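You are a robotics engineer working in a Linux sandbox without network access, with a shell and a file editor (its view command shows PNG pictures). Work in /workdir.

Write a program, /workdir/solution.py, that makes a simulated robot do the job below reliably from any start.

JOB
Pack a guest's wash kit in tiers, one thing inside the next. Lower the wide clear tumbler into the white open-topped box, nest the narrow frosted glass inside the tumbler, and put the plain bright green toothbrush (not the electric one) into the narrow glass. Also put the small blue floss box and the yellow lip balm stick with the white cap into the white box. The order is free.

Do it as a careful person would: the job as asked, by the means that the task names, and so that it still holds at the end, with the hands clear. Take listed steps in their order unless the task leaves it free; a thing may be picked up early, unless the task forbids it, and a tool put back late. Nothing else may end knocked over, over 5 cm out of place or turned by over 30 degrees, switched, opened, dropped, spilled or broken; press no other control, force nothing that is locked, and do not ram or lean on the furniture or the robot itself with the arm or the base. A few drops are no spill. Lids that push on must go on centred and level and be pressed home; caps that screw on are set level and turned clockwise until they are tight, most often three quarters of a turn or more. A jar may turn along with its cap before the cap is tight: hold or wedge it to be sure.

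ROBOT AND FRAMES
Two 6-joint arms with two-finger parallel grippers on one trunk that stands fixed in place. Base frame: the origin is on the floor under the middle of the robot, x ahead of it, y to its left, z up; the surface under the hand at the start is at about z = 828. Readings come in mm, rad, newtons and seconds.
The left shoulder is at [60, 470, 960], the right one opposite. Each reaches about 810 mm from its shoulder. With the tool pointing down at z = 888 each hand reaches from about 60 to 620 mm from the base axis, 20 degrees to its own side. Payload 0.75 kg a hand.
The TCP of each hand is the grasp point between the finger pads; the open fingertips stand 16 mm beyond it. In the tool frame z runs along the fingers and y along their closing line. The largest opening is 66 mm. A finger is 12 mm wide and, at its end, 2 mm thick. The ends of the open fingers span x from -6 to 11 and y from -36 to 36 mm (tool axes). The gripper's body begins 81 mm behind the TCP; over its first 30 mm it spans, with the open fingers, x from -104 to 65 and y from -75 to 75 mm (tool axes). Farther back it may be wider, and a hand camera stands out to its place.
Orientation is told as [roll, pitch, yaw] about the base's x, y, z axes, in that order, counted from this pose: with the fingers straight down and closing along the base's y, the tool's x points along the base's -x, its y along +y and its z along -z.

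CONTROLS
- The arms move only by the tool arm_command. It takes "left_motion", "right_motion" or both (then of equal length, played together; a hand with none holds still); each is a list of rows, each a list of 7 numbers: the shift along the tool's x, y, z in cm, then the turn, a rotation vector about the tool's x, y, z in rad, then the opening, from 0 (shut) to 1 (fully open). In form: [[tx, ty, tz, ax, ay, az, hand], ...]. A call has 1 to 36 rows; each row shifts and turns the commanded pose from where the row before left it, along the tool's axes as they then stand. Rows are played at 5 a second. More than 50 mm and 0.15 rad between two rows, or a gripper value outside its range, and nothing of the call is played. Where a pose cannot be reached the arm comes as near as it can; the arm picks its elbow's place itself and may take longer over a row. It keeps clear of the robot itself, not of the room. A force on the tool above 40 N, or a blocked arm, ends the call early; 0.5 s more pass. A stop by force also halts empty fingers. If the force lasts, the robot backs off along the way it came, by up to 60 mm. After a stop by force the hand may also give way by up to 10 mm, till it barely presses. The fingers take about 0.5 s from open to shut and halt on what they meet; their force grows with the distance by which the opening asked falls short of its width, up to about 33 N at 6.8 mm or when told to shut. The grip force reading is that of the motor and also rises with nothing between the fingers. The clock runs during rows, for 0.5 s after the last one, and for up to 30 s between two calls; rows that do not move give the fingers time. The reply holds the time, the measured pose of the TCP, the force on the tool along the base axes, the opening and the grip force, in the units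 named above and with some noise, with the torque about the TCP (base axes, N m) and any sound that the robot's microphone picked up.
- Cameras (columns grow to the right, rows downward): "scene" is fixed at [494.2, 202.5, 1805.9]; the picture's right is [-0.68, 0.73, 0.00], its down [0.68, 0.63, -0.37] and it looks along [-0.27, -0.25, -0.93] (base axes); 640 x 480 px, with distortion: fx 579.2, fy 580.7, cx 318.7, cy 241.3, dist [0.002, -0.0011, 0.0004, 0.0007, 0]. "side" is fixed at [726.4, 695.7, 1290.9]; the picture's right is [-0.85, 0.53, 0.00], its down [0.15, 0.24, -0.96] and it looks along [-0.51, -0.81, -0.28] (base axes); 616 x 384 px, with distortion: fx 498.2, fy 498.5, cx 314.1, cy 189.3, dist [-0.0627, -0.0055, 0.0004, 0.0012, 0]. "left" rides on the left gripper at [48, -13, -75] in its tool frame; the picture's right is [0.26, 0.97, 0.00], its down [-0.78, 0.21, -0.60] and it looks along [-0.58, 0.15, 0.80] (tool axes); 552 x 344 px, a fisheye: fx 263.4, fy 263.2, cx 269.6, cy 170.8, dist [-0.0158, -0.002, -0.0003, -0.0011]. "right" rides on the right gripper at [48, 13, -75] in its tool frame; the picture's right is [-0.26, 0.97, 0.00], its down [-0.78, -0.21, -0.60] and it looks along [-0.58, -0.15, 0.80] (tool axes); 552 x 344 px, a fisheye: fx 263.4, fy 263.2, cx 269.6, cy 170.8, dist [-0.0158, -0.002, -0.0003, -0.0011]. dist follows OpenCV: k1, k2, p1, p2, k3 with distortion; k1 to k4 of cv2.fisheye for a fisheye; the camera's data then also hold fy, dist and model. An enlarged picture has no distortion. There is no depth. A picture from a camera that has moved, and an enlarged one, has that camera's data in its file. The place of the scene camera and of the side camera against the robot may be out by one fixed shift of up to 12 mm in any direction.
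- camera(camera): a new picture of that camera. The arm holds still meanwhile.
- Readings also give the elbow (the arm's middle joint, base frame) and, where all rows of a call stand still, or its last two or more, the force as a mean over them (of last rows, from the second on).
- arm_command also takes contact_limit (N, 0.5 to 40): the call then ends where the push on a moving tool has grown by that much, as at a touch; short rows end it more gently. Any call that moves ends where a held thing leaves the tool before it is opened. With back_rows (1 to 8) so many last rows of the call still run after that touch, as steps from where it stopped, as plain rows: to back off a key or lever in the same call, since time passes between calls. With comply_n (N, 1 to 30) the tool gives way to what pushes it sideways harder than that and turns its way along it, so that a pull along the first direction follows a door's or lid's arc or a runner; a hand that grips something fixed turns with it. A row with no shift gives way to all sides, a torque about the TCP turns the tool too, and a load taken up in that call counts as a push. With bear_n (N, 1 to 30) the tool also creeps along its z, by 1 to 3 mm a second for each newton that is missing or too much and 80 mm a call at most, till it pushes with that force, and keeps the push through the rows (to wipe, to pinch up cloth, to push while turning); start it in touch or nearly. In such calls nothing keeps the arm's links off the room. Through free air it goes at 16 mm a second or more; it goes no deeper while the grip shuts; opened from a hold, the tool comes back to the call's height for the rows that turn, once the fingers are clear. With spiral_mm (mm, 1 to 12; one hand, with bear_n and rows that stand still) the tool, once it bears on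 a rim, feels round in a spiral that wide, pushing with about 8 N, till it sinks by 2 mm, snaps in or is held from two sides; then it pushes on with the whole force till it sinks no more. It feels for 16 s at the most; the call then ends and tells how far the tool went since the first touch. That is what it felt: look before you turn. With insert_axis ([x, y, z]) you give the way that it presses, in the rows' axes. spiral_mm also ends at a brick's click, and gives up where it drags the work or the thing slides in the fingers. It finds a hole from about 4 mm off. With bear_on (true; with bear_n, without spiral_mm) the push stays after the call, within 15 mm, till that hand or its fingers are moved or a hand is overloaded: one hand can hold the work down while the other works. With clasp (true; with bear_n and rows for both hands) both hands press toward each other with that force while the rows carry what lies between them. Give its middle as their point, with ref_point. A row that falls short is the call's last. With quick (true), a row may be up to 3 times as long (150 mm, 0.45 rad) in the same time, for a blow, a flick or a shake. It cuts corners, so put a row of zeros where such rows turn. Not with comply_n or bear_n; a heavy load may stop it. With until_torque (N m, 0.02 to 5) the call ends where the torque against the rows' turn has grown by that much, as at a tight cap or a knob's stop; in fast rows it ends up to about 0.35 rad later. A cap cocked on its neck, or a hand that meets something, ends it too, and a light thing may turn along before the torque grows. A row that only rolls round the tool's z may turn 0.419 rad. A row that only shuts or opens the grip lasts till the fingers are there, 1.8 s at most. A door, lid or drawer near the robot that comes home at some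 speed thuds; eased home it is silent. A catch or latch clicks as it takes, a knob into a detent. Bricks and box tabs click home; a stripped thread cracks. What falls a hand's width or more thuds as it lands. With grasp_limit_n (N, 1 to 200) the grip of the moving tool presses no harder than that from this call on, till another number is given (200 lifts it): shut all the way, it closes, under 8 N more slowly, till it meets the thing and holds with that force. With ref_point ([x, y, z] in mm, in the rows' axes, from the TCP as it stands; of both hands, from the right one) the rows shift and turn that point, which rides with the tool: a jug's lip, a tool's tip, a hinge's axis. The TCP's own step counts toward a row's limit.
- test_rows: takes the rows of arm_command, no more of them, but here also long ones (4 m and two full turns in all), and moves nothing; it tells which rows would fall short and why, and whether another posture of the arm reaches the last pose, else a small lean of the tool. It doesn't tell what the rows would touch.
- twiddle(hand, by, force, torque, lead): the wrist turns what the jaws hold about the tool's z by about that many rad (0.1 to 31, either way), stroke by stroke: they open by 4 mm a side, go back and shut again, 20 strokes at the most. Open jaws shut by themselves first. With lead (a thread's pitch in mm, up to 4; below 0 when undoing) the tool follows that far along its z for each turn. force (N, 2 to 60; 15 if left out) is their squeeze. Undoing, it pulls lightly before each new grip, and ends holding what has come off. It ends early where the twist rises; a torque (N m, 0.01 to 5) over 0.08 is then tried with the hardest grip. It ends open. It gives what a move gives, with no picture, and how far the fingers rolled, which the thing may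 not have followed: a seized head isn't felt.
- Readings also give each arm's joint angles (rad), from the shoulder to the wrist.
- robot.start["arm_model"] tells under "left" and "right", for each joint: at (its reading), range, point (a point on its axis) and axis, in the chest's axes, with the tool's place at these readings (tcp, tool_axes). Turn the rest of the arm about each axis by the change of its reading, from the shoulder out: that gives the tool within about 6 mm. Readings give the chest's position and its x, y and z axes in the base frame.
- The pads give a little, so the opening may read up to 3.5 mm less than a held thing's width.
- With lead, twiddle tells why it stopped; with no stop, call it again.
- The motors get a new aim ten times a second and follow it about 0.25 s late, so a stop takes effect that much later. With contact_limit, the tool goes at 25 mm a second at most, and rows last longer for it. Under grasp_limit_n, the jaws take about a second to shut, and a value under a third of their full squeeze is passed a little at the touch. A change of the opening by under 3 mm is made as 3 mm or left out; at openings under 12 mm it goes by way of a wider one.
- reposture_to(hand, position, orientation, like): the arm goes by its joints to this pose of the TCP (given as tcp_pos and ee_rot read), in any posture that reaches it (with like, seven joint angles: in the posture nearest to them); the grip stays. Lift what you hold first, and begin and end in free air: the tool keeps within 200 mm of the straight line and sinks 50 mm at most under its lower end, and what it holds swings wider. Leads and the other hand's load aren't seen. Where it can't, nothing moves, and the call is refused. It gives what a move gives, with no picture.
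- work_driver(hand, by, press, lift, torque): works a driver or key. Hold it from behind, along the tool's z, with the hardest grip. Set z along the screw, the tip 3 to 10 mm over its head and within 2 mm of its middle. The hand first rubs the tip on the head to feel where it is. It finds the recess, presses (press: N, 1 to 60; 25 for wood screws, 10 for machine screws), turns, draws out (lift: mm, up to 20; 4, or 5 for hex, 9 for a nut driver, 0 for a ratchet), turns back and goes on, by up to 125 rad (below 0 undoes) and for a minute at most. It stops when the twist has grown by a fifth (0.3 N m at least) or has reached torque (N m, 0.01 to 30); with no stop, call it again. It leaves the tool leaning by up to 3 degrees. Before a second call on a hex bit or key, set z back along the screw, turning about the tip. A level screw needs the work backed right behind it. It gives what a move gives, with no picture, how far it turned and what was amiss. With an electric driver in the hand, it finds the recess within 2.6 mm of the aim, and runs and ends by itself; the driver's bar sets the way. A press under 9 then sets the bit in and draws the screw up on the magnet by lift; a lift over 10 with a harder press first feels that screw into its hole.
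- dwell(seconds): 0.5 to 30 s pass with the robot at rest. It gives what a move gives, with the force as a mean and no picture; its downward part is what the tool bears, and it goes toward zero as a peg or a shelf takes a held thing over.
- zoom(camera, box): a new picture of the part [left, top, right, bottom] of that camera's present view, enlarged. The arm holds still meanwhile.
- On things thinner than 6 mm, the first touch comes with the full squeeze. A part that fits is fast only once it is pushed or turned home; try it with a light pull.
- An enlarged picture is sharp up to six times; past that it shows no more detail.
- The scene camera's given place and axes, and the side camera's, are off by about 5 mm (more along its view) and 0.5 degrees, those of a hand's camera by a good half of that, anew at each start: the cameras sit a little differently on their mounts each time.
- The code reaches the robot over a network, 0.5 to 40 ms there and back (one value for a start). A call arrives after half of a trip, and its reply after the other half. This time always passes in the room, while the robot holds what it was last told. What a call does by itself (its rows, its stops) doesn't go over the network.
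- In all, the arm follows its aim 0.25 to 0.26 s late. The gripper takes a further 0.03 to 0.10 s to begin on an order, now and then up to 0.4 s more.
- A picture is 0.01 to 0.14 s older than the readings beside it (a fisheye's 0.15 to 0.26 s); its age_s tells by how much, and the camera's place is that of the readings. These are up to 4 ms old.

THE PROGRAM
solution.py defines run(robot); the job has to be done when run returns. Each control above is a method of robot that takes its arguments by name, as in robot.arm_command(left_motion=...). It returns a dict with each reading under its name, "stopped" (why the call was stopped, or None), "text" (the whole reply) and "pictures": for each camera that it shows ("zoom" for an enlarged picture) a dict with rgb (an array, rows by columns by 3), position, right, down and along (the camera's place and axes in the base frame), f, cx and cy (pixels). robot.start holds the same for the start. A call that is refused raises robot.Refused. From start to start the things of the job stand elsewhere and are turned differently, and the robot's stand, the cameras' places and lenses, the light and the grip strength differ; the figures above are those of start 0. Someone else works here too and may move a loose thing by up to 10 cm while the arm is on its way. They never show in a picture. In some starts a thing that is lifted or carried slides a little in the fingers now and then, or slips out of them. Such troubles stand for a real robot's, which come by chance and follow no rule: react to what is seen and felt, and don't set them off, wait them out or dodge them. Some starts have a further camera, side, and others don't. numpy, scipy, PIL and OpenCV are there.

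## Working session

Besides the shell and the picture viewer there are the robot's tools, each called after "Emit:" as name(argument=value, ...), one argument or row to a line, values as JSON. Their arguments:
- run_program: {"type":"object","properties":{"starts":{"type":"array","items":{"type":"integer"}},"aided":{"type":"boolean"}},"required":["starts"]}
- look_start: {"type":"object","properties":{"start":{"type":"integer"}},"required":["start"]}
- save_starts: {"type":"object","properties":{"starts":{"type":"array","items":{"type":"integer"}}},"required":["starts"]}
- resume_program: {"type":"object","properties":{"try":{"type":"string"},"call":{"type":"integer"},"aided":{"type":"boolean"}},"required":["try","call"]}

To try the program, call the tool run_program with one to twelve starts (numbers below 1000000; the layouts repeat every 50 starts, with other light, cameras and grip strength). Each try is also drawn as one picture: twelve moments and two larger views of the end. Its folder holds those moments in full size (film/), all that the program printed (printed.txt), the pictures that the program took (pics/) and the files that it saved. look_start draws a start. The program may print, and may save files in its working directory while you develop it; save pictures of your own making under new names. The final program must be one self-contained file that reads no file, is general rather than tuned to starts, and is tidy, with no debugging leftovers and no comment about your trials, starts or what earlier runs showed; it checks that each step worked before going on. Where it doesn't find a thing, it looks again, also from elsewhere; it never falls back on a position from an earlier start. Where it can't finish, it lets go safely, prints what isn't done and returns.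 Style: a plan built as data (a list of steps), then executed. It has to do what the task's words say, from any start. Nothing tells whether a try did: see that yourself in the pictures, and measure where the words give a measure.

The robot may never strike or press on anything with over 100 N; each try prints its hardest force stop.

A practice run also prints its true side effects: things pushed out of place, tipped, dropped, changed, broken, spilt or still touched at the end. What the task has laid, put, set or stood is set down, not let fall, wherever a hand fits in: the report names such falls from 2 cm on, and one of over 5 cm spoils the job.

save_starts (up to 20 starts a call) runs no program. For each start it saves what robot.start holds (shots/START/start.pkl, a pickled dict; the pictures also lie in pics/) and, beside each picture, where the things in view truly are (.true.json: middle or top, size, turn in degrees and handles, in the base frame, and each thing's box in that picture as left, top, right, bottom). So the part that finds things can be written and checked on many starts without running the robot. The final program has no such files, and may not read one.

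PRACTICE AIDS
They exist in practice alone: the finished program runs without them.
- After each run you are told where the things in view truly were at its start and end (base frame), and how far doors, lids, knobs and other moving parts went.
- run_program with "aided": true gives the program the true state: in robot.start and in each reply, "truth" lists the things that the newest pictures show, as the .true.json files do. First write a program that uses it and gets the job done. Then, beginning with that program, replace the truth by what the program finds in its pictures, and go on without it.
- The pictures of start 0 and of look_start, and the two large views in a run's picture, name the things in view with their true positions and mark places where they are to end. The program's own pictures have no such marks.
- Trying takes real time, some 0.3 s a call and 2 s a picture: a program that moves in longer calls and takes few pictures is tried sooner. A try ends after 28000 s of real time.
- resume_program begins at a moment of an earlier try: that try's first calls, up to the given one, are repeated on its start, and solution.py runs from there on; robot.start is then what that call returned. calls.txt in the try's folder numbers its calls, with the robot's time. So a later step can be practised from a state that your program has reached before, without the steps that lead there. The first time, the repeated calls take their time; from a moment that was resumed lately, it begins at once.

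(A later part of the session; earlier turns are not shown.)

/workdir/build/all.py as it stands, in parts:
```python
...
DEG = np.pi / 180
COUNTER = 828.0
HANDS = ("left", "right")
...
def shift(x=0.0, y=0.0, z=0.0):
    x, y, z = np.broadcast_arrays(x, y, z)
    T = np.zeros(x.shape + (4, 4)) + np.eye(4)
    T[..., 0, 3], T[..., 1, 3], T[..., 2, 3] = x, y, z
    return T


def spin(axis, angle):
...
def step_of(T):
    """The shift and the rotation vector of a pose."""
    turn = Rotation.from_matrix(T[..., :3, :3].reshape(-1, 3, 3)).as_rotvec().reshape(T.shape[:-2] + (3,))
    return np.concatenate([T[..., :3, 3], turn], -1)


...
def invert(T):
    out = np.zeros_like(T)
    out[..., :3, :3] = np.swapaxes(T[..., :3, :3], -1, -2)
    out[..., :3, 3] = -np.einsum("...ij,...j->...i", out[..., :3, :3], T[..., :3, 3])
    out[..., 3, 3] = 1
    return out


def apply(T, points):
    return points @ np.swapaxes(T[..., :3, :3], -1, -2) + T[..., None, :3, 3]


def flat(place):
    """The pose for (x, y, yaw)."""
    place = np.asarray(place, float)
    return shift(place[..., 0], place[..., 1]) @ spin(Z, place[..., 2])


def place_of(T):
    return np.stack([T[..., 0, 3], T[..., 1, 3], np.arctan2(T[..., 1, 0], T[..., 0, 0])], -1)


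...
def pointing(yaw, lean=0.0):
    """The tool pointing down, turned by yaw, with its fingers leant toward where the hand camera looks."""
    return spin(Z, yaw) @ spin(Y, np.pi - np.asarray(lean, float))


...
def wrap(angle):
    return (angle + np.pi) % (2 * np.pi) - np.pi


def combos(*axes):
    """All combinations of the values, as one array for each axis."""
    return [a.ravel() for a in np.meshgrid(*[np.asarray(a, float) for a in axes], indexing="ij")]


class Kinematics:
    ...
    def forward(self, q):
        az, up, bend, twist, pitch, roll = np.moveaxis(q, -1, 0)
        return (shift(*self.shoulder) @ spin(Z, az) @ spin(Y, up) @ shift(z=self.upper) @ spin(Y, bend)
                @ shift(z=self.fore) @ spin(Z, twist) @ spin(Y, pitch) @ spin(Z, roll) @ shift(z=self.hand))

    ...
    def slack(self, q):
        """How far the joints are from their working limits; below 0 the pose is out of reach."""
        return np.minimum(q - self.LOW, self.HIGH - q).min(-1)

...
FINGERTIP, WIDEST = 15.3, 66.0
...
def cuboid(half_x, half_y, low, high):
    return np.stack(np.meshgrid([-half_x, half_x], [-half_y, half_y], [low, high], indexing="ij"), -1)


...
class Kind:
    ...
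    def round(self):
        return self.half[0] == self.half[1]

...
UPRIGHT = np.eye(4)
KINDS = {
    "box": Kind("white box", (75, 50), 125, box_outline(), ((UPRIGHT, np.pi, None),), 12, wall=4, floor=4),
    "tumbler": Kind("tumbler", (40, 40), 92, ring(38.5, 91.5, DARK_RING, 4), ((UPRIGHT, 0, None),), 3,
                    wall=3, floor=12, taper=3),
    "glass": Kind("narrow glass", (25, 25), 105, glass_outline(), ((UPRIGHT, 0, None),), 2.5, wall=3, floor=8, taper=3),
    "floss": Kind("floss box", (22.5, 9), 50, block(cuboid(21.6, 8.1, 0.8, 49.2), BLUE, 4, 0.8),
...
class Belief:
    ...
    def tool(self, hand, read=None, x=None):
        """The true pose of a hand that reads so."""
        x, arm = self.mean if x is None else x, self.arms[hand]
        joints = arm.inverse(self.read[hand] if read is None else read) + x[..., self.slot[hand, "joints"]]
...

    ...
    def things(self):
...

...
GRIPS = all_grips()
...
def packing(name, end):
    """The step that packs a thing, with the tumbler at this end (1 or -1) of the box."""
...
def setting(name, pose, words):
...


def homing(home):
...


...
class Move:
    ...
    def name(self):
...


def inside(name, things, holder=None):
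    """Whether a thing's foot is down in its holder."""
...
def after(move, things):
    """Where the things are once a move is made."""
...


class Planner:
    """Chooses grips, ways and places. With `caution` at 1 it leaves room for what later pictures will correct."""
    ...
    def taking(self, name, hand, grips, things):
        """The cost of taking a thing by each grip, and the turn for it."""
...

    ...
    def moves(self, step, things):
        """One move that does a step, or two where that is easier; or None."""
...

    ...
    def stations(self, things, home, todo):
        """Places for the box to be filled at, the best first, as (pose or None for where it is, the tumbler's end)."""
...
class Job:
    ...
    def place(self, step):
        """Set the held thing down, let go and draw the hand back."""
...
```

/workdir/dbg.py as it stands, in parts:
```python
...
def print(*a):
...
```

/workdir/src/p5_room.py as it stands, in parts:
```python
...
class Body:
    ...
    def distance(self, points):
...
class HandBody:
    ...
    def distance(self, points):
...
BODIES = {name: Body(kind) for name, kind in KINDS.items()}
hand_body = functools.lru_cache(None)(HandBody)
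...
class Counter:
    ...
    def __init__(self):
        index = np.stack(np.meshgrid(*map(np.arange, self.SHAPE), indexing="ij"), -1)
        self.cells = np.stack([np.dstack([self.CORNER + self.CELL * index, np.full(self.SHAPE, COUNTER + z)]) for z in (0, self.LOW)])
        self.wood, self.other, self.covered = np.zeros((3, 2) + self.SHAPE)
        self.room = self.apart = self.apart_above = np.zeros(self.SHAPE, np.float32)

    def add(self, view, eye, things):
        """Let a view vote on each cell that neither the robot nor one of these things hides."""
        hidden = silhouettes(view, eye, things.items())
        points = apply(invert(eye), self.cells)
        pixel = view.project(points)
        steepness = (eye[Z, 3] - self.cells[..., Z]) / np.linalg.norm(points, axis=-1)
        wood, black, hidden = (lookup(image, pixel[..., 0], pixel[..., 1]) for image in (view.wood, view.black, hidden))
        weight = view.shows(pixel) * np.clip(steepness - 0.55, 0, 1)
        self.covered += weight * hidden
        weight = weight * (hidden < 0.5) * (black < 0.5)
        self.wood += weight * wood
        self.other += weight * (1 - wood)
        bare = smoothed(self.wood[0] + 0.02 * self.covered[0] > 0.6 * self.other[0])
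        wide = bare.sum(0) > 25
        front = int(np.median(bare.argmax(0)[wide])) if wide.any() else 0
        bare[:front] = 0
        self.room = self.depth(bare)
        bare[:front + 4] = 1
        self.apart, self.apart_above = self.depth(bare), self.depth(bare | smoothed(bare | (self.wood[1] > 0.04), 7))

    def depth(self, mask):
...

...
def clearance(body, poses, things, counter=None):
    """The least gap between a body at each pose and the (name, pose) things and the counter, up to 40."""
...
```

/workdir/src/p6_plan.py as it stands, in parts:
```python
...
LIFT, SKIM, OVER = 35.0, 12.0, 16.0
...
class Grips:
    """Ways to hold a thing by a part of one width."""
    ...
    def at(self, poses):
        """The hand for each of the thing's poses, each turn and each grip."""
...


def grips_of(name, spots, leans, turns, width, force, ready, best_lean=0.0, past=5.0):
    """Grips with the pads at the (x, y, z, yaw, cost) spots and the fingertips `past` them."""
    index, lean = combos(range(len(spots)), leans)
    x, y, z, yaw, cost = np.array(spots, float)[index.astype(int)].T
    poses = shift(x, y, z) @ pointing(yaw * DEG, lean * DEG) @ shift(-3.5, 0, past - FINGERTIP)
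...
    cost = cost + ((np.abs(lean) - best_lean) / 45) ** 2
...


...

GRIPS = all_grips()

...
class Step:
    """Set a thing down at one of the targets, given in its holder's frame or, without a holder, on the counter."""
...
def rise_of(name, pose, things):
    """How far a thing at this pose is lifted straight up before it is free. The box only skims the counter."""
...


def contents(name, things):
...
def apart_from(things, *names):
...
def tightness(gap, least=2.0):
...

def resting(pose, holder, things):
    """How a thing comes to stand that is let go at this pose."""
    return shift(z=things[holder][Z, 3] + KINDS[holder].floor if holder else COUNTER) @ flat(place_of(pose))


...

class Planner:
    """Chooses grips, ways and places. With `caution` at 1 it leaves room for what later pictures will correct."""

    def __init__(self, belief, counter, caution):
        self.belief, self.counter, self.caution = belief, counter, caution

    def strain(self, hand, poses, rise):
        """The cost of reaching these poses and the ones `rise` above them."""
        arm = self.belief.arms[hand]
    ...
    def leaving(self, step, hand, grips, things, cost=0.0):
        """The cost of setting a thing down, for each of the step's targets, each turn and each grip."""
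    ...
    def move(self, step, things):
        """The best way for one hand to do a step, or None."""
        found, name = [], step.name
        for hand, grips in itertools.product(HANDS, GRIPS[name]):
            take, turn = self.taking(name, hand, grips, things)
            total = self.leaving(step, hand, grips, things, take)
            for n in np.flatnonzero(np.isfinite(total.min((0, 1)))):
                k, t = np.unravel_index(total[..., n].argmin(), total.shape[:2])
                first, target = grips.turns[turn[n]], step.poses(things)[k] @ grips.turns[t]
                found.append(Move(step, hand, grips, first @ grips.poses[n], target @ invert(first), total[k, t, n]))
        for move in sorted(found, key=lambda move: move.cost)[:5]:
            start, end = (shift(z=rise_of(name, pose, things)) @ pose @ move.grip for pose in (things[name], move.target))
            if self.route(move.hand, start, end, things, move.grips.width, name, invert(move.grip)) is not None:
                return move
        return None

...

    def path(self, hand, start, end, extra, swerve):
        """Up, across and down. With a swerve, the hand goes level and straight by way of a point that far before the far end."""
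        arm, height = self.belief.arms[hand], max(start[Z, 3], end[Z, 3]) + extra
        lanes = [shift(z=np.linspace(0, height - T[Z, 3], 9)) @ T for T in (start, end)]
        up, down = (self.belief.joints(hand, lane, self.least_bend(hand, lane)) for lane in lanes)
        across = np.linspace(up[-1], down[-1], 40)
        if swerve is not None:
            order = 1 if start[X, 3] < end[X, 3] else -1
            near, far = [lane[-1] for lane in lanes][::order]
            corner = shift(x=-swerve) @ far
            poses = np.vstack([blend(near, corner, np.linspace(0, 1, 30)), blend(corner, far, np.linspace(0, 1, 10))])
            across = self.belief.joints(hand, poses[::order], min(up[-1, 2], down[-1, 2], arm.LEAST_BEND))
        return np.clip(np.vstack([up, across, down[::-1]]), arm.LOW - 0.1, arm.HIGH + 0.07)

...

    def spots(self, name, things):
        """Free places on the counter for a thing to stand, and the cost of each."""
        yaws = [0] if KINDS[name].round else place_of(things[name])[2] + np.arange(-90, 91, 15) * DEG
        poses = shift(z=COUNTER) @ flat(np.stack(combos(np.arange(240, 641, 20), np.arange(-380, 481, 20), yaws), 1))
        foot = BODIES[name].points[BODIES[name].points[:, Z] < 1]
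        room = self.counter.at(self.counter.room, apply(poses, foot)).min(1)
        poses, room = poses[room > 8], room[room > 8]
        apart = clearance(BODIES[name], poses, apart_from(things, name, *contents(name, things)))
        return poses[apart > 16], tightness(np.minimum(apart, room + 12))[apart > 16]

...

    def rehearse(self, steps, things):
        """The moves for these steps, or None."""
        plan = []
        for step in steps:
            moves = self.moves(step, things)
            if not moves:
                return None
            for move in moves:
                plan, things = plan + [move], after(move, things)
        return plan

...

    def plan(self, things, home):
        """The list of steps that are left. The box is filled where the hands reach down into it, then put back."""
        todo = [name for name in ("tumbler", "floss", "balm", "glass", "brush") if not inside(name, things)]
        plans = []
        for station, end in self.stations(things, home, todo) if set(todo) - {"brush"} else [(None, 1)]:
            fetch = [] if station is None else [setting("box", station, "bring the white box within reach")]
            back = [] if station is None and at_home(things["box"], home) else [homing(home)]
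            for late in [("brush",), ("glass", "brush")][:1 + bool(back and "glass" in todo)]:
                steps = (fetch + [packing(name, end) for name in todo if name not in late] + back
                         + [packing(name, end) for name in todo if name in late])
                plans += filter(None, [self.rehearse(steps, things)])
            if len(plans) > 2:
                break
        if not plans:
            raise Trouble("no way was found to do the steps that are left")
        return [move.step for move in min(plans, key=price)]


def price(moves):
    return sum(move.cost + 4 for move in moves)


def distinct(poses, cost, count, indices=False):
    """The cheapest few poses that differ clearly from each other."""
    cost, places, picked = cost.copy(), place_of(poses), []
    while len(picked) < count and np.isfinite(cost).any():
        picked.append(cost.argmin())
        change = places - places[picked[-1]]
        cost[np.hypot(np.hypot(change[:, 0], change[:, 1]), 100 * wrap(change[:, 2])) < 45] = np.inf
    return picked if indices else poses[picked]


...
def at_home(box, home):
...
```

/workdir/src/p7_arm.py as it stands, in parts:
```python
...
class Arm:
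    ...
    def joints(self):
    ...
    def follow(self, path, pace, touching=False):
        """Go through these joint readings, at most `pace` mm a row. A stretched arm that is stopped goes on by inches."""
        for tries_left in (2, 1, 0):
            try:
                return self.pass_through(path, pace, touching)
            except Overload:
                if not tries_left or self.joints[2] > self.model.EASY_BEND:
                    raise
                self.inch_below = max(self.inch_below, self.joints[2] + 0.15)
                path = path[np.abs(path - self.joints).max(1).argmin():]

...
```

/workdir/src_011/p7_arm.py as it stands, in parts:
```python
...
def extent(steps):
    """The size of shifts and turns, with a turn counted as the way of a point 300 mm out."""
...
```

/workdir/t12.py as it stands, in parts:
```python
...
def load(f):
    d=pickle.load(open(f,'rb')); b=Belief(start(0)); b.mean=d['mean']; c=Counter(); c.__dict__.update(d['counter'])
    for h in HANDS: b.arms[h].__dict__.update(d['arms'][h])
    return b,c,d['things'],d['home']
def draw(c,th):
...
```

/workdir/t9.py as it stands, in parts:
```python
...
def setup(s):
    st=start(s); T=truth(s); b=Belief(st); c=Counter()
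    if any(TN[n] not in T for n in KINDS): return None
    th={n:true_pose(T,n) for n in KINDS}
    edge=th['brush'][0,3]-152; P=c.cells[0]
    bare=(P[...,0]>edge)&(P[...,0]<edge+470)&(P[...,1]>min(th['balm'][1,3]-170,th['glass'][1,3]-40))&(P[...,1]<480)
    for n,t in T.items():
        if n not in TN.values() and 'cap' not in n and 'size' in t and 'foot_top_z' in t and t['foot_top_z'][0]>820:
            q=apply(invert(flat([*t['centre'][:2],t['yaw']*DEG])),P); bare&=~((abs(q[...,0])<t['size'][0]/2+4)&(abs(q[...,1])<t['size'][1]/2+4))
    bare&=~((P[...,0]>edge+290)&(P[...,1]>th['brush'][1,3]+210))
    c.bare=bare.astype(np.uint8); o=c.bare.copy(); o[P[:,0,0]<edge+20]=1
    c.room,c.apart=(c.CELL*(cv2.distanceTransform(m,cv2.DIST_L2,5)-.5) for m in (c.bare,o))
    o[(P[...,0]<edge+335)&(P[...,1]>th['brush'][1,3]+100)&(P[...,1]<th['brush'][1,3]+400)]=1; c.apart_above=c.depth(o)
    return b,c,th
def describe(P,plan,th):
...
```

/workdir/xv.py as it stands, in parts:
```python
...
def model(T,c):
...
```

View /workdir/runs/013_start6/film.png

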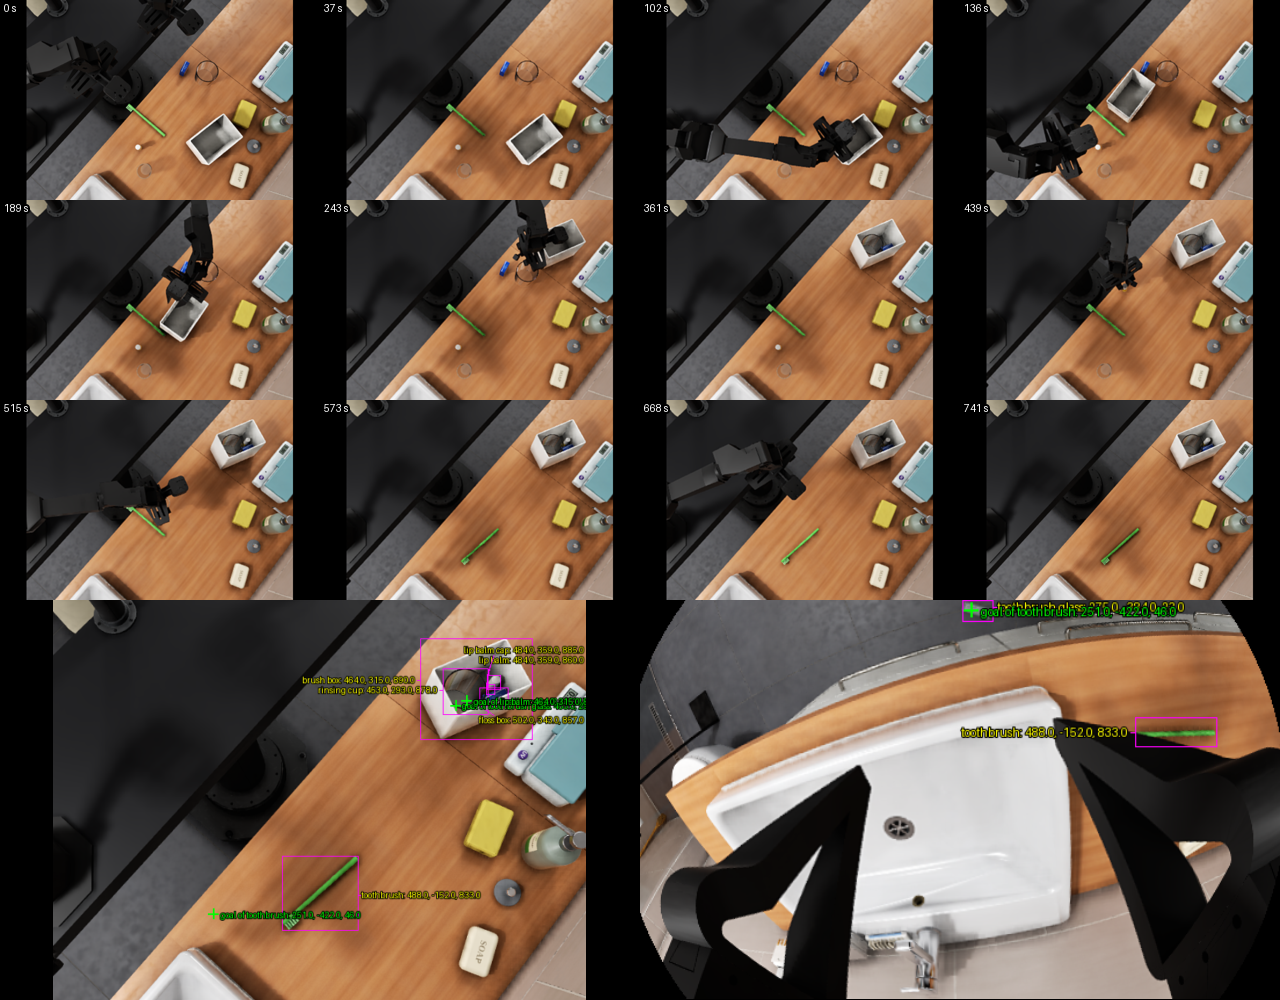

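```bash
cd /workdir && cat > t19.py <<'E'
from t12 import *
b,c,th,home=load(sys.argv[1]); P=Planner(b,c,float(sys.argv[2]) if len(sys.argv)>2 else 1)
print({n:np.round([*T[:3,3],place_of(T)[2]/DEG,T[2,2]]).tolist() for n,T in th.items()})
todo=[n for n in ("tumbler","floss","balm","glass","brush") if not inside(n,th)]
for n in todo+['box']:
    print(n,[(h[0],np.round(np.sort(P.taking(n,h,g,th)[0])[:3],1).tolist()) for h in HANDS for g in GRIPS[n]])
t0=time.time(); S=P.stations(th,home,todo); print('stations',time.time()-t0)
im=draw(c,th)[::-1,::-1].copy()
for T,e in S[:6]:
    print(None if T is None else np.round(place_of(T)*[1,1,1/DEG]),e,end=' ')
    if T is not None:
        p=(apply(T,cuboid(75,50,0,0)[:,:,0].reshape(4,3)[[0,1,3,2]])[:,:2]-c.CORNER)/5*4+2
        cv2.polylines(im,[p[:,::-1].astype(np.int32)],True,(0,255,0),1)
    steps=([] if T is None else [setting('box',T,'')])+[packing(n,e) for n in todo[:-1]]+[homing(home),packing('brush',e)]; t=th
    for st in steps:
        t0=time.time(); M=P.moves(st,t); print(st.name[:3],[round(m.cost) for m in M] if M else None,f'{time.time()-t0:.0f}s',end=' | ')
        if not M: break
        for m in M: t=after(m,t)
    print(flush=True)
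cv2.imwrite('v/a.png',im[::-1,::-1])
E
timeout 500 python3 t19.py runs/013_start2/plan029.pkl; grep -n "" runs/013_start18/log.txt | sed -n '/\[\(37[5-9]\|380\|43[5-9]\|44[0-4]\) /p' | cut -c1-170
```

```text
{'box': [479.0, -58.0, 828.0, 49.0, 1.0], 'tumbler': [491.0, 101.0, 828.0, 0.0, 1.0], 'glass': [554.0, -198.0, 828.0, -0.0, 1.0], 'floss': [301.0, 92.0, 828.0, 154.0, 1.0], 'balm': [386.0, -262.0, 828.0, -0.0, 1.0], 'brush': [432.0, -168.0, 833.0, -90.0, 0.0]}
tumbler [('l', [0.7, 0.7, 0.7]), ('r', [inf, inf, inf])]
floss [('l', [0.5, 0.5, 0.5]), ('l', [1.5, 1.5, 1.5]), ('r', [inf, inf, inf]), ('r', [2.0, 2.7, 3.9])]
balm [('l', [inf, inf, inf]), ('r', [0.4, 0.5, 0.5])]
glass [('l', [inf, inf, inf]), ('r', [0.8, 0.9, 1.3])]
brush [('l', [inf, inf, inf]), ('r', [1.4, 1.4, 1.4])]
box [('l', [4.5, 6.6, 11.4]), ('r', [0.9, 0.9, 1.4])]
stations 2.9008498191833496
[ 460. -300.   64.] 1 box [2] 0s | tum [1, 3] 0s | flo [2, 6] 1s | bal [4] 0s | gla [4] 0s | box None 5s | 
[ 460. -320.   79.] -1 box [2] 0s | tum [1, 3] 0s | flo [2, 6] 1s | bal [4] 0s | gla [4] 0s | box None 3s | 
[ 480. -320.  -26.] 1 box [2] 0s | tum [1, 3] 0s | flo [2, 6] 1s | bal [4] 0s | gla [4] 0s | box None 5s | 
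[ 480. -320.   94.] 1 box [2] 0s | tum [1, 3] 0s | flo [2, 6] 1s | bal [4] 0s | gla [4] 0s | box None 4s | 
[ 460. -320.   34.] 1 box [2] 0s | tum [1, 3] 0s | flo [2, 6] 1s | bal [4] 0s | gla [4] 0s | box None 4s | 
[ 480. -320.  -41.] -1 box [2] 0s | tum [1, 3] 0s | flo [2, 6] 1s | bal [4] 0s | gla [4] 0s | box None 3s | 
237:[376 544s]   lower [-0.6 -2.7  7. ] F [-0.3, -5.0, 14.4]
238:[380 548s] >> Trouble: the left hand does not get to its aim
265:[435 638s]   fingers 66.0 -> 66.0
266:[437 641s]   fit l box:0.8/0.84 tum:0.8/0.78 gla:1.0/0.39? flo:0.3/0.69? bru:1.0/0.84 jump 14.2 
267:[441 654s]   fit s tum:0.9/0.93 jump 0.5 
268:[442 654s]   fit s flo:0.9/0.52? jump 0.0 
269:[442 654s]   fit s flo:0.9/0.59 jump 0.5 
270:[444 654s]   fit s flo:0.8/0.73 jump 2.2 
271:[444 654s] >> Trouble: the floss box did not stay where it was put
```

View /workdir/v/a.png

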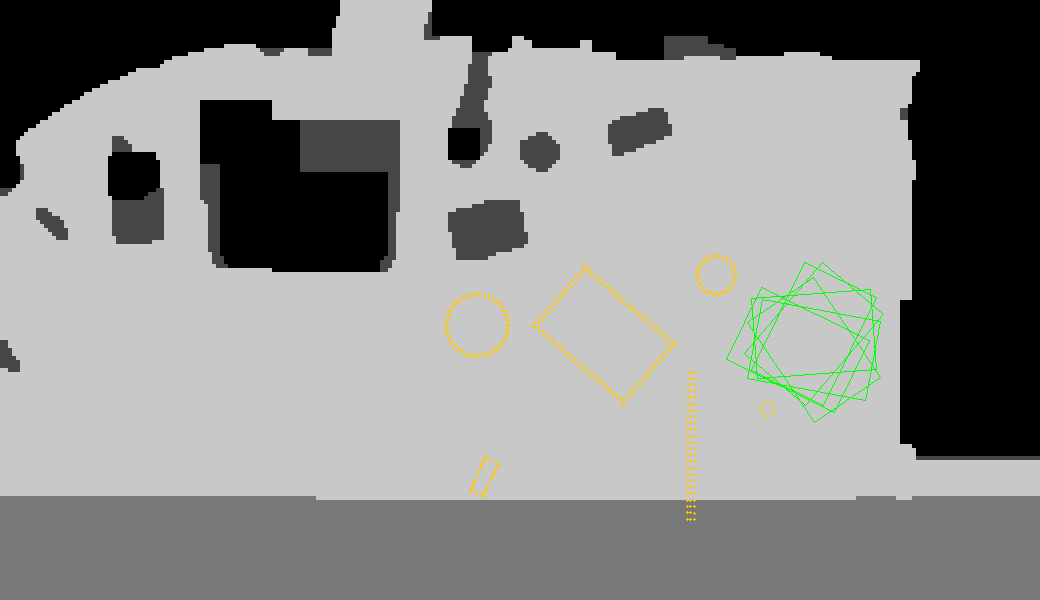

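```bash
cd /workdir && grep -n "" runs/013_start18/log.txt | sed -n '230,256p' | cut -c1-150; echo; grep -n "" runs/013_start3/log.txt | sed -n '/\[1\(3[6-9]\|4[0-6]\) /p' | cut -c1-170;  timeout 300 python3 t19.py runs/013_start3/plan145.pkl | cut -c1-260 | head -12; grep -B3 -A6 "STOP" runs/013_start9/log.txt | cut -c1-150
```

```text
230:[371 536s]   fit s bru:0.7/0.00! jump 0.0 
231:[371 536s]   fit l bru:0.7/0.53? jump 0.0 
232:[371 536s]   fit l bru:0.8/0.80 jump 59.9 
233:[372 540s]   settle [ 0.1 -0.9 -0.8] 0.3
234:[373 540s]   fit l box:0.6/0.53? bru:0.9/0.02! jump 0.0 
235:[374 540s]   fit s bru:0.8/0.00! jump 0.0 
236:[374 540s]   fit s bru:0.7/1.00 jump 11.3 
237:[376 544s]   lower [-0.6 -2.7  7. ] F [-0.3, -5.0, 14.4]
238:[380 548s] >> Trouble: the left hand does not get to its aim
239:[384 558s] >> Plan: put the toothbrush into the narrow glass
240:[384 558s] PICK brush left lean 70 cost 4.3 from [463.6   3.4 833. ] to [584.   36.9 852. ]
241:[386 560s]   fingers 35 -> 34.5
242:[389 567s]   fit l box:0.8/0.45? gla:0.8/0.58 bru:0.7/1.00 jump 0.7 
243:[391 569s]   fit l box:0.7/0.47? bru:0.8/0.92 jump 2.1 
244:[393 572s]   settle [-0.7 -0.3  1. ] 0.3
245:[394 572s]   fit l box:0.6/0.52? bru:0.8/0.94 jump 0.4 
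246:[396 575s]   lower [ 0.3 -0.4  2.2] F [1.5, -5.8, 9.0]
247:[400 579s]   settle [ 0.4 -0.6  2.2] 0.2
248:[401 582s]   fingers 0 -> 9.0
249:[403 583s]   fit l bru:0.4/0.89 jump 1.8  held [373.8   2.  864.8] tilt 91.8 true [371.0, -9.0, 865.0] 90
250:[403 583s] PLACE put the toothbrush into the narrow glass
251:[407 600s]   fit l box:0.7/0.88 tum:1.0/0.80 gla:1.0/0.43? flo:0.8/0.43? bal:0.9/0.76 bru:0.5/0.86 jump 2.2  held [ 520.7    5.8 1070. ] tilt 55.7
252:[408 600s]   fit s box:1.0/0.99 jump 0.2 
253:[411 606s]   fit l box:0.4/0.84 tum:0.7/0.31? gla:0.7/0.28! flo:1.0/0.00? bal:0.7/0.00? bru:0.7/0.54? jump 0.2  held [ 584.8   37.9 1065.3] tilt 0
254:[412 606s]   fit s box:0.9/0.99 jump 0.1 
255:[413 606s]   fit s bru:1.0/0.85 jump 1.9  held [ 585.9   37.  1066.5] tilt 4.3 true [585.0, 34.0, 1068.0] 5
256:[415 610s]   settle [-0.1  0.2  1.4] 0.2

89:[136 254s]   fingers 0 -> 17.2
90:[138 256s]   fit l flo:0.9/0.81 bal:1.0/0.71 bru:0.5/0.61 jump 3.0  held [362.9  91.  884.9] tilt 0.4 true [371.0, 89.0, 884.0] 0
91:[138 256s] PLACE put the floss box into the white box
92:[140 264s] STOP stopped in row 12 (left hand): the held thing left the tool; the commanded pose is now the measured one [445.5, 243.5, 1034.0] w 0.0
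93:[140 264s] >> Trouble: the left arm stopped in row 12 (left hand): the held thing left the tool; the commanded pose is now the measured one
94:[141 266s]   fingers 24 -> 24.1
95:[145 274s]   fit s flo:1.0/0.89 jump 0.2 
96:[145 274s] >> Trouble: no way was found to do the steps that are left
97:[146 274s] >> Trouble: no way was found to do the steps that are left
{'box': [439.0, 318.0, 828.0, 84.0, 1.0], 'tumbler': [435.0, 295.0, 832.0, -66.0, 1.0], 'glass': [454.0, -150.0, 828.0, -0.0, 1.0], 'floss': [388.0, 194.0, 837.0, -180.0, -0.0], 'balm': [372.0, -159.0, 828.0, 0.0, 1.0], 'brush': [416.0, -64.0, 833.0, -90.0, -0
floss [('l', [inf, inf, inf]), ('l', [inf, inf, inf]), ('r', [inf, inf, inf]), ('r', [inf, inf, inf])]
balm [('l', [3.2, 3.4, 3.7]), ('r', [0.5, 0.5, 0.5])]
glass [('l', [5.1, 5.8, 6.5]), ('r', [0.5, 0.5, 0.7])]
brush [('l', [2.9, 2.9, 2.9]), ('r', [1.4, 1.4, 1.4])]
box [('l', [2.3, 2.3, 2.4]), ('r', [inf, inf, inf])]
stations 1.6637187004089355
None -1 flo None 0s | 
[360.  60. 144.] -1 box None 2s | 
[340.  60.  69.] -1 box None 1s | 
[360. 120. 159.] -1 box None 1s | 
[340. 100.  84.] -1 box None 1s | 
[335 512s]   fit s box:0.7/0.82 jump 0.9  held [516.8  73.6 906.9] tilt 2.2 true [516.0, 74.0, 906.0] 2
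[337 515s]   force [27.5, -21.2, -3.3] bend 1.08
[339 517s]   settle [ 0.2  0.2 -3.6] 0.2
[340 518s] STOP stopped in row 3 (left hand): the force on the tool passed its limit at 40 N (the readings are from after the stop); the commanded pos
[341 520s]   lower [ 0.5  0.8 -0.4] F [21.4, -17.7, -8.1]
[343 525s]   lower [ 1.6 -1.3 12.5] F [10.0, -8.5, -3.2]
[343 525s] LETGO box [519.3  73.2 831.4]
[344 526s]   fingers 25 -> 24.5
[346 533s]   fit l box:0.3/0.93 tum:0.3/0.60? gla:0.4/0.76? flo:0.7/0.37? bal:1.0/0.46? jump 1.9 
[347 533s]   fit s box:0.7/0.78 jump 0.7 
```

```bash
cd /workdir && python3 - <<'E'
f='src/p6_plan.py'
s=open(f).read()
def sub(a,b,n=1):
    global s
    assert s.count(a)==n,(a,s.count(a)); s=s.replace(a,b)
def between(a,b,new):
    global s
    i=s.index(a); j=s.index(b,i); s=s[:i]+new+s[j:]
between("def grips_of(","GRIPS = all_grips()",'''def grips_of(name, spots, leans, turns, width, force, ready, best_lean=0.0, past=5.0, frame=UPRIGHT):
    """Grips with the pads at the (x, y, z, yaw, cost) spots of a frame and the fingertips `past` them."""
    index, lean = combos(range(len(spots)), leans)
    x, y, z, yaw, cost = np.array(spots, float)[index.astype(int)].T
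    poses = frame @ shift(x, y, z) @ pointing(yaw * DEG, lean * DEG) @ shift(-3.5, 0, past - FINGERTIP)
    clear = clearance(hand_body(ready), poses, [(name, UPRIGHT)]) > 3
    cost = cost + ((np.abs(lean) - best_lean) / 45) ** 2
    return Grips(poses[clear], cost[clear], spin(Z, np.arange(turns) * 2 * np.pi / turns), width, force, ready)


def all_grips():
    """For each thing, first the grips for it as it stands, then those for when it has fallen over."""
    walls = [(0, 48, 0), (0, -48, 0), (73, 0, 90), (-73, 0, 90)]
    slant, steep, crosswise = np.arange(-60, 61, 10), np.arange(-30, 31, 15), np.r_[-120:-74:15, 75:121:15]
    face = shift(z=25) @ spin(X, np.pi / 2)
    return {
        "box": [grips_of("box", [(x, y, z, yaw + flip, abs(x) / 40 + (z - 104) / 3) for x, y, yaw in walls
                                 for flip in (0, 180) for z in (104, 110)], np.arange(-10, 71, 10), 1, 4, 200, 25)],
        "tumbler": [grips_of("tumbler", [(0, y, 73, 0, 0) for y in (-38.5, 38.5)], np.arange(-20, 41, 10), 24, 3, 200, 29)],
        "glass": [grips_of("glass", [(0, 0, 89, 0, 0), (0, 0, 95, 0, 0.7)], np.arange(-10, 71, 10), 24, 50, 22, WIDEST)],
        "floss": [grips_of("floss", [(0, 0, 44, 0, 0)], slant, 2, 18, 14, 44),
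                  grips_of("floss", [(0, 0, 39, 90, 1)], np.arange(-70, 71, 10), 2, 45, 14, WIDEST, past=4),
                  grips_of("floss", [(0, 0, 0, yaw, 1) for yaw in (90, 270)], steep, 2, 45, 14, WIDEST, past=3, frame=face),
                  grips_of("floss", [(0, 0, 0, yaw, 1) for yaw in (0, 180)], steep, 2, 50, 14, WIDEST, past=3, frame=face)],
        "balm": [grips_of("balm", [(0, 0, 58, 0, 0)], slant, 24, 18, 14, 44),
                 grips_of("balm", [(0, 0, 40, 0, 1)], crosswise, 24, 18, 14, 38, 90, 3)],
        "brush": [grips_of("brush", [(0, 0, z, 0, 0) for z in (125, 138)], np.r_[-110:-39:10, 40:111:10], 24, 9, 25, 35, 80, 3)],
    }


''')
between("def resting(","class Planner:",'''def stands(pose):
    return pose[Z, Z] > 0.7


def resting(name, pose, holder, things):
    """How a thing comes to rest that is let go at this pose."""
    level = things[holder][Z, 3] + KINDS[holder].floor if holder else COUNTER
    if stands(pose):
        return shift(z=level) @ flat(place_of(pose))
    return shift(z=level - apply(pose, BODIES[name].points)[:, Z].min()) @ pose


def after(move, things):
    """Where the things are once a move is made."""
    change = resting(move.name, move.target, move.step.holder, things) @ invert(things[move.name])
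    return {**things, **{name: change @ things[name] for name in [move.name] + contents(move.name, things)}}


@dataclass
class Load:
    """What a hand moves with: its opening and, if it holds a thing, that thing's name and pose in the hand."""
    opening: float
    name: str = None
    pose: np.ndarray = None


''')
between("        for move in sorted(found, key=lambda move: move.cost)[:5]:","    def path(self",'''        best = None
        for move in sorted(found, key=lambda move: move.cost)[:6]:
            if best and best.cost <= move.cost:
                break
            start, end = (shift(z=rise_of(name, pose, things)) @ pose @ move.grip for pose in (things[name], move.target))
            move.cost += self.route(move.hand, start, end, things, Load(move.grips.width, name, invert(move.grip)))[0]
            best = move if move.cost < (best.cost if best else np.inf) else best
        return best

    def gaps(self, hand, path, things, load, ends):
        """The room around a hand and its load along a path. Less is asked of it near the lanes above the ends."""
        poses, name = self.belief.tool(hand, self.belief.arms[hand].forward(path)), load.name
        others = apart_from(things, name, *contents(name, things))
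        gaps = clearance(hand_body(round(load.opening)), poses, others, self.counter)
        if name:
            carried = poses @ load.pose
            if name == "box":    # it hangs from one wall
                if carried[:, Z, Z].min() < np.cos(8 * DEG) or np.abs(np.diff(path, axis=0)).max() > 0.4:
                    return np.full(len(path), -np.inf)
                sag = (45 if abs(invert(load.pose)[Y, Y]) < 0.7 else 16) if contents(name, things) else 8
                carried[:, Z, 3] = np.maximum(carried[:, Z, 3] - sag, COUNTER)
            gaps = np.minimum(gaps, clearance(BODIES[name], carried, others, self.counter))
        astray = np.min([extent(step_of(invert(shift(z=poses[:, Z, 3] - T[Z, 3]) @ T) @ poses)) for T in ends], 0)
        return np.where(astray > 8, gaps + np.clip(12 - 0.2 * astray, 0, 12), 40)

    def route(self, hand, start, end, things, load):
        """A clear way from one pose to the other, as (cost, joint readings or None)."""
        is_box, best = load.name == "box", (2.0 + 6 * self.caution, np.inf, None)
        toll = 0.1 if is_box and contents("box", things) else 0.0
        for extra, swerve in [(0, swerve) for swerve in (0, 45, 90, 135)[:4 if is_box else 1]] + [(z, 0) for z in (25, 55, 90, 140, 200)]:
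            path = self.path(hand, start, end, extra, swerve if is_box else None)
            gap = self.gaps(hand, path, things, load, (start, end)).min()
            if gap > 2.0 + 6 * self.caution:
                merit = 10 + min(gap, 24) - (0.03 + toll) * extra - 0.01 * swerve
                best = max(best, (merit, toll * extra, path), key=lambda item: item[0])
            if gap > 24:
                break
        return best[1:]

    def low_way(self, hand, start, end, things, load):
        """Joint readings that take a load toward a higher pose, just above the counter, as far as there is ample room."""
        arm = self.belief.arms[hand]
        poses = self.belief.tool(hand, arm.forward(np.linspace(*self.belief.joints(hand, np.stack([start, end])), 40)))
        poses[:, Z, 3] = start[Z, 3]
        path = self.belief.joints(hand, poses)
        fine = (self.gaps(hand, path, things, load, [start]) > 28) & (arm.slack(path) > min(0, arm.slack(path[0])) - 0.02)
        return path[:np.append(fine, False).argmin()]

''')
between("    def spots(self","    def rehearse(self",'''    def spots(self, name, things, upright=True):
        """Free places on the counter for a thing to stand, or to rest as it does now, and the cost of each."""
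        pose, kind = things[name], KINDS[name]
        stance = spin(Z, place_of(pose)[2]) if upright else shift(*-(pose @ kind.middle)[:2, 3], -COUNTER) @ pose
        yaws = [0] if kind.round and upright else np.arange(-90, 91, 15 if upright else 30) * DEG
        places = np.stack(combos(np.arange(240, 641, 20), np.arange(-380, 481, 20), yaws), 1)
        poses = shift(z=COUNTER) @ flat(places) @ stance
        foot = BODIES[name].points[apply(stance, BODIES[name].points)[:, Z] < 6]
        room = self.counter.at(self.counter.room, apply(poses, foot)).min(1)
        places, poses, room = places[room > 8], poses[room > 8], room[room > 8]
        apart = clearance(BODIES[name], poses, apart_from(things, name, *contents(name, things)))
        brink = np.clip(self.counter.front + 130 - places[:, X], 0, None) / (35 if kind.round else 100)
        return poses[apart > 16], (tightness(np.minimum(apart, room + 12)) + brink)[apart > 16]

    def aside(self, name, things):
        """The step that stands a thing on any free place."""
        poses, costs = self.spots(name, things)
        costs = costs + np.linalg.norm(poses[:, :2, 3] - things[name][:2, 3], axis=1) / 100
        best = np.argsort(costs)[:150]
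        return Step(name, None, poses[best], costs[best], f"set the {KINDS[name].title} down")

    def relay(self, step, things, upright=True):
        """Moves that do a step by way of a place on the counter, or None."""
        name = step.name
        spots, cost = self.spots(name, things, upright)
        cost = 2 * cost + sum(np.linalg.norm(spots[:, :2, 3] - T[:2, 3], axis=1) for T in (things[name], step.poses(things)[0])) / 400
        if not upright:    # a thing that lies needs room around it for a leaning hand
            cost += 600 / np.min([BODIES[other].distance(apply(invert(T), (spots @ KINDS[name].middle)[:, :3, 3]))
                                  for other, T in apart_from(things, name)], 0).clip(20, 150)
        there, on = np.full((2, len(spots)), np.inf)
        for hand, grips in itertools.product(HANDS, GRIPS[name]):
            ends = np.array([self.taking(name, hand, grips, things)[0], self.leaving(step, hand, grips, things, grips.cost).min((0, 1))])
            used = np.isfinite(ends).any(0)
            if used.any():
                turns = grips.turns[::max(1, len(grips.turns) // 12), None]
                strain = self.strain(hand, spots[:, None, None] @ turns @ grips.poses[used], LIFT).min(1)
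                there, on = np.minimum([there, on], (strain + ends[:, None, used]).min(2))
        fallen = not upright and name != "brush"
        for spot in distinct(spots, cost + there + (0 if fallen else on), 5):
            move = self.move(setting(name, spot, f"move the {KINDS[name].title} to where it is easier to take"), things)
            onward = move and self.moves(step, after(move, things), 1 if fallen else 0)
            if onward:
                return [move] + onward
        return None

    def moves(self, step, things, relays=2):
        """One move that does a step, or more where that is easier; or None."""
        move = self.move(step, things)
        if not relays or move and move.cost < 13:
            return move and [move]
        best = min(filter(None, [move and [move], self.relay(step, things, step.name != "brush")]), key=price, default=None)
        if best is None and relays > 1 and not stands(things[step.name]) and step.name != "brush":
            return self.relay(step, things, False)
        return best

''')
between("    def plan(self","def price(",'''    def plan(self, things, home, todo):
        """The list of steps that pack these things, or None. The box is filled where the hands reach down into it."""
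        plans = []
        for station, end in self.stations(things, home, todo) if set(todo) - {"brush"} else [(None, 1)]:
            fetch = [] if station is None else [setting("box", station, "bring the white box within reach")]
            back = [] if station is None and at_home(things["box"], home) else [homing(home)]
            for late in [("brush",), ("glass", "brush")][:1 + bool(back and "glass" in todo)]:
                steps = (fetch + [packing(name, end) for name in todo if name not in late] + back
                         + [packing(name, end) for name in todo if name in late])
                moves = self.rehearse(steps, things)
                plans += [] if moves is None else [moves]
            if len(plans) > 2:
                break
        return [move.step for move in min(plans, key=price)] if plans else None


''')
sub('''    cost, places, picked = cost.copy(), place_of(poses), []
''','''    cost, picked = cost.copy(), []
''')
sub('''        change = places - places[picked[-1]]
        cost[np.hypot(np.hypot(change[:, 0], change[:, 1]), 100 * wrap(change[:, 2])) < 45] = np.inf
''','''        change = step_of(invert(poses[picked[-1]]) @ poses) * [1, 1, 1, 100, 100, 100]
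        cost[np.linalg.norm(change, axis=1) < 45 + 6 * len(picked)] = np.inf
''')
open(f,'w').write(s)

f='src/p5_room.py'
s=open(f).read()
sub("        self.room = self.apart = self.apart_above = np.zeros(self.SHAPE, np.float32)\n","        self.room = self.apart = self.apart_above = np.zeros(self.SHAPE, np.float32)\n        self.front = self.CORNER[X]\n")
sub("        self.room = self.depth(bare)\n","        self.front, self.room = self.CORNER[X] + self.CELL * front, self.depth(bare)\n")
open(f,'w').write(s)

f='src/p7_arm.py'
s=open(f).read()
sub("self.joints[2] > self.model.EASY_BEND:","self.joints[2] > self.model.EASY_BEND + 0.2:")
open(f,'w').write(s)
E
sed -i 's/    c.room,c.apart=(/    c.front=edge; c.room,c.apart=(/; s/try: plan=P.plan(th,th\[.box.\]); print(s,f.{time.time()-t0:.0f}s.,describe(P,plan,th),flush=True)/try: plan=P.plan(th,th["box"],["tumbler","floss","balm","glass","brush"]); print(s,f"{time.time()-t0:.0f}s",plan and describe(P,plan,th),flush=True)/' t9.py
sed -i "s/c.__dict__.update(d\['counter'\])/c.__dict__.update(d['counter']); c.front=c.CORNER[0]+5*np.median((c.room>0).argmax(0)[(c.room>0).sum(0)>25])/" t12.py
cat > t20.py <<'E'
from t12 import *
for f in sys.argv[1:]:
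    b,c,th,home=load(f); P=Planner(b,c,1); t0=time.time()
    plan=P.plan(th,home,[n for n in ("tumbler","floss","balm","glass","brush") if not inside(n,th)])
    print(f,f"{time.time()-t0:.0f}s",plan and describe(P,plan,th),flush=True)
E
(timeout 500 python3 t20.py runs/013_start2/plan029.pkl runs/013_start3/plan145.pkl & timeout 500 python3 t9.py 2 31 18 6; wait) 2>&1 | cut -c1-250
```

```text
2 31s box@460,-300,64 r30:2 | tum@400,-40 l30:2 | tum r10:3 | flo@360,-60 l30:2 | flo r0:6 | bal r10:4 | gla r20:4 | box@470,-57,49 r10:13 | bru r70:3
runs/013_start2/plan029.pkl 32s box@460,-300,64 r30:2 | tum@400,-40 l30:2 | tum r10:3 | flo@360,-60 l30:2 | flo r0:6 | bal r10:4 | gla r20:4 | box@476,-60,58 r20:13 | bru r60:3
runs/013_start3/plan145.pkl 30s box@360,60,143 l10:10 | flo@400,200 l50:5 | flo l0:7 | bal@400,160 l60:4 | bal l0:5 | gla r40:7 | box@532,-29,158 r40:4 | bru r70:4
31 41s box@420,-240,-21 r40:3 | tum@400,0 l20:2 | tum r20:4 | flo@380,-120 l50:3 | flo r0:7 | bal r10:5 | gla r20:5 | box@608,-133,38 r40:5 | bru r70:4
18 32s box@440,340,155 l40:7 | tum l0:3 | flo l0:6 | bal@400,60 r40:2 | bal l10:4 | gla@400,20 r30:2 | gla l20:4 | box@581,45,80 l40:5 | bru l70:6
6 29s box@440,0,92 r50:7 | box@460,320,48 l30:2 | tum l0:3 | flo l0:6 | bal@460,60 r50:3 | bal l20:4 | gla@460,20 r40:2 | gla l30:4 | box@593,2,78 l40:11 | bru r70:5
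```

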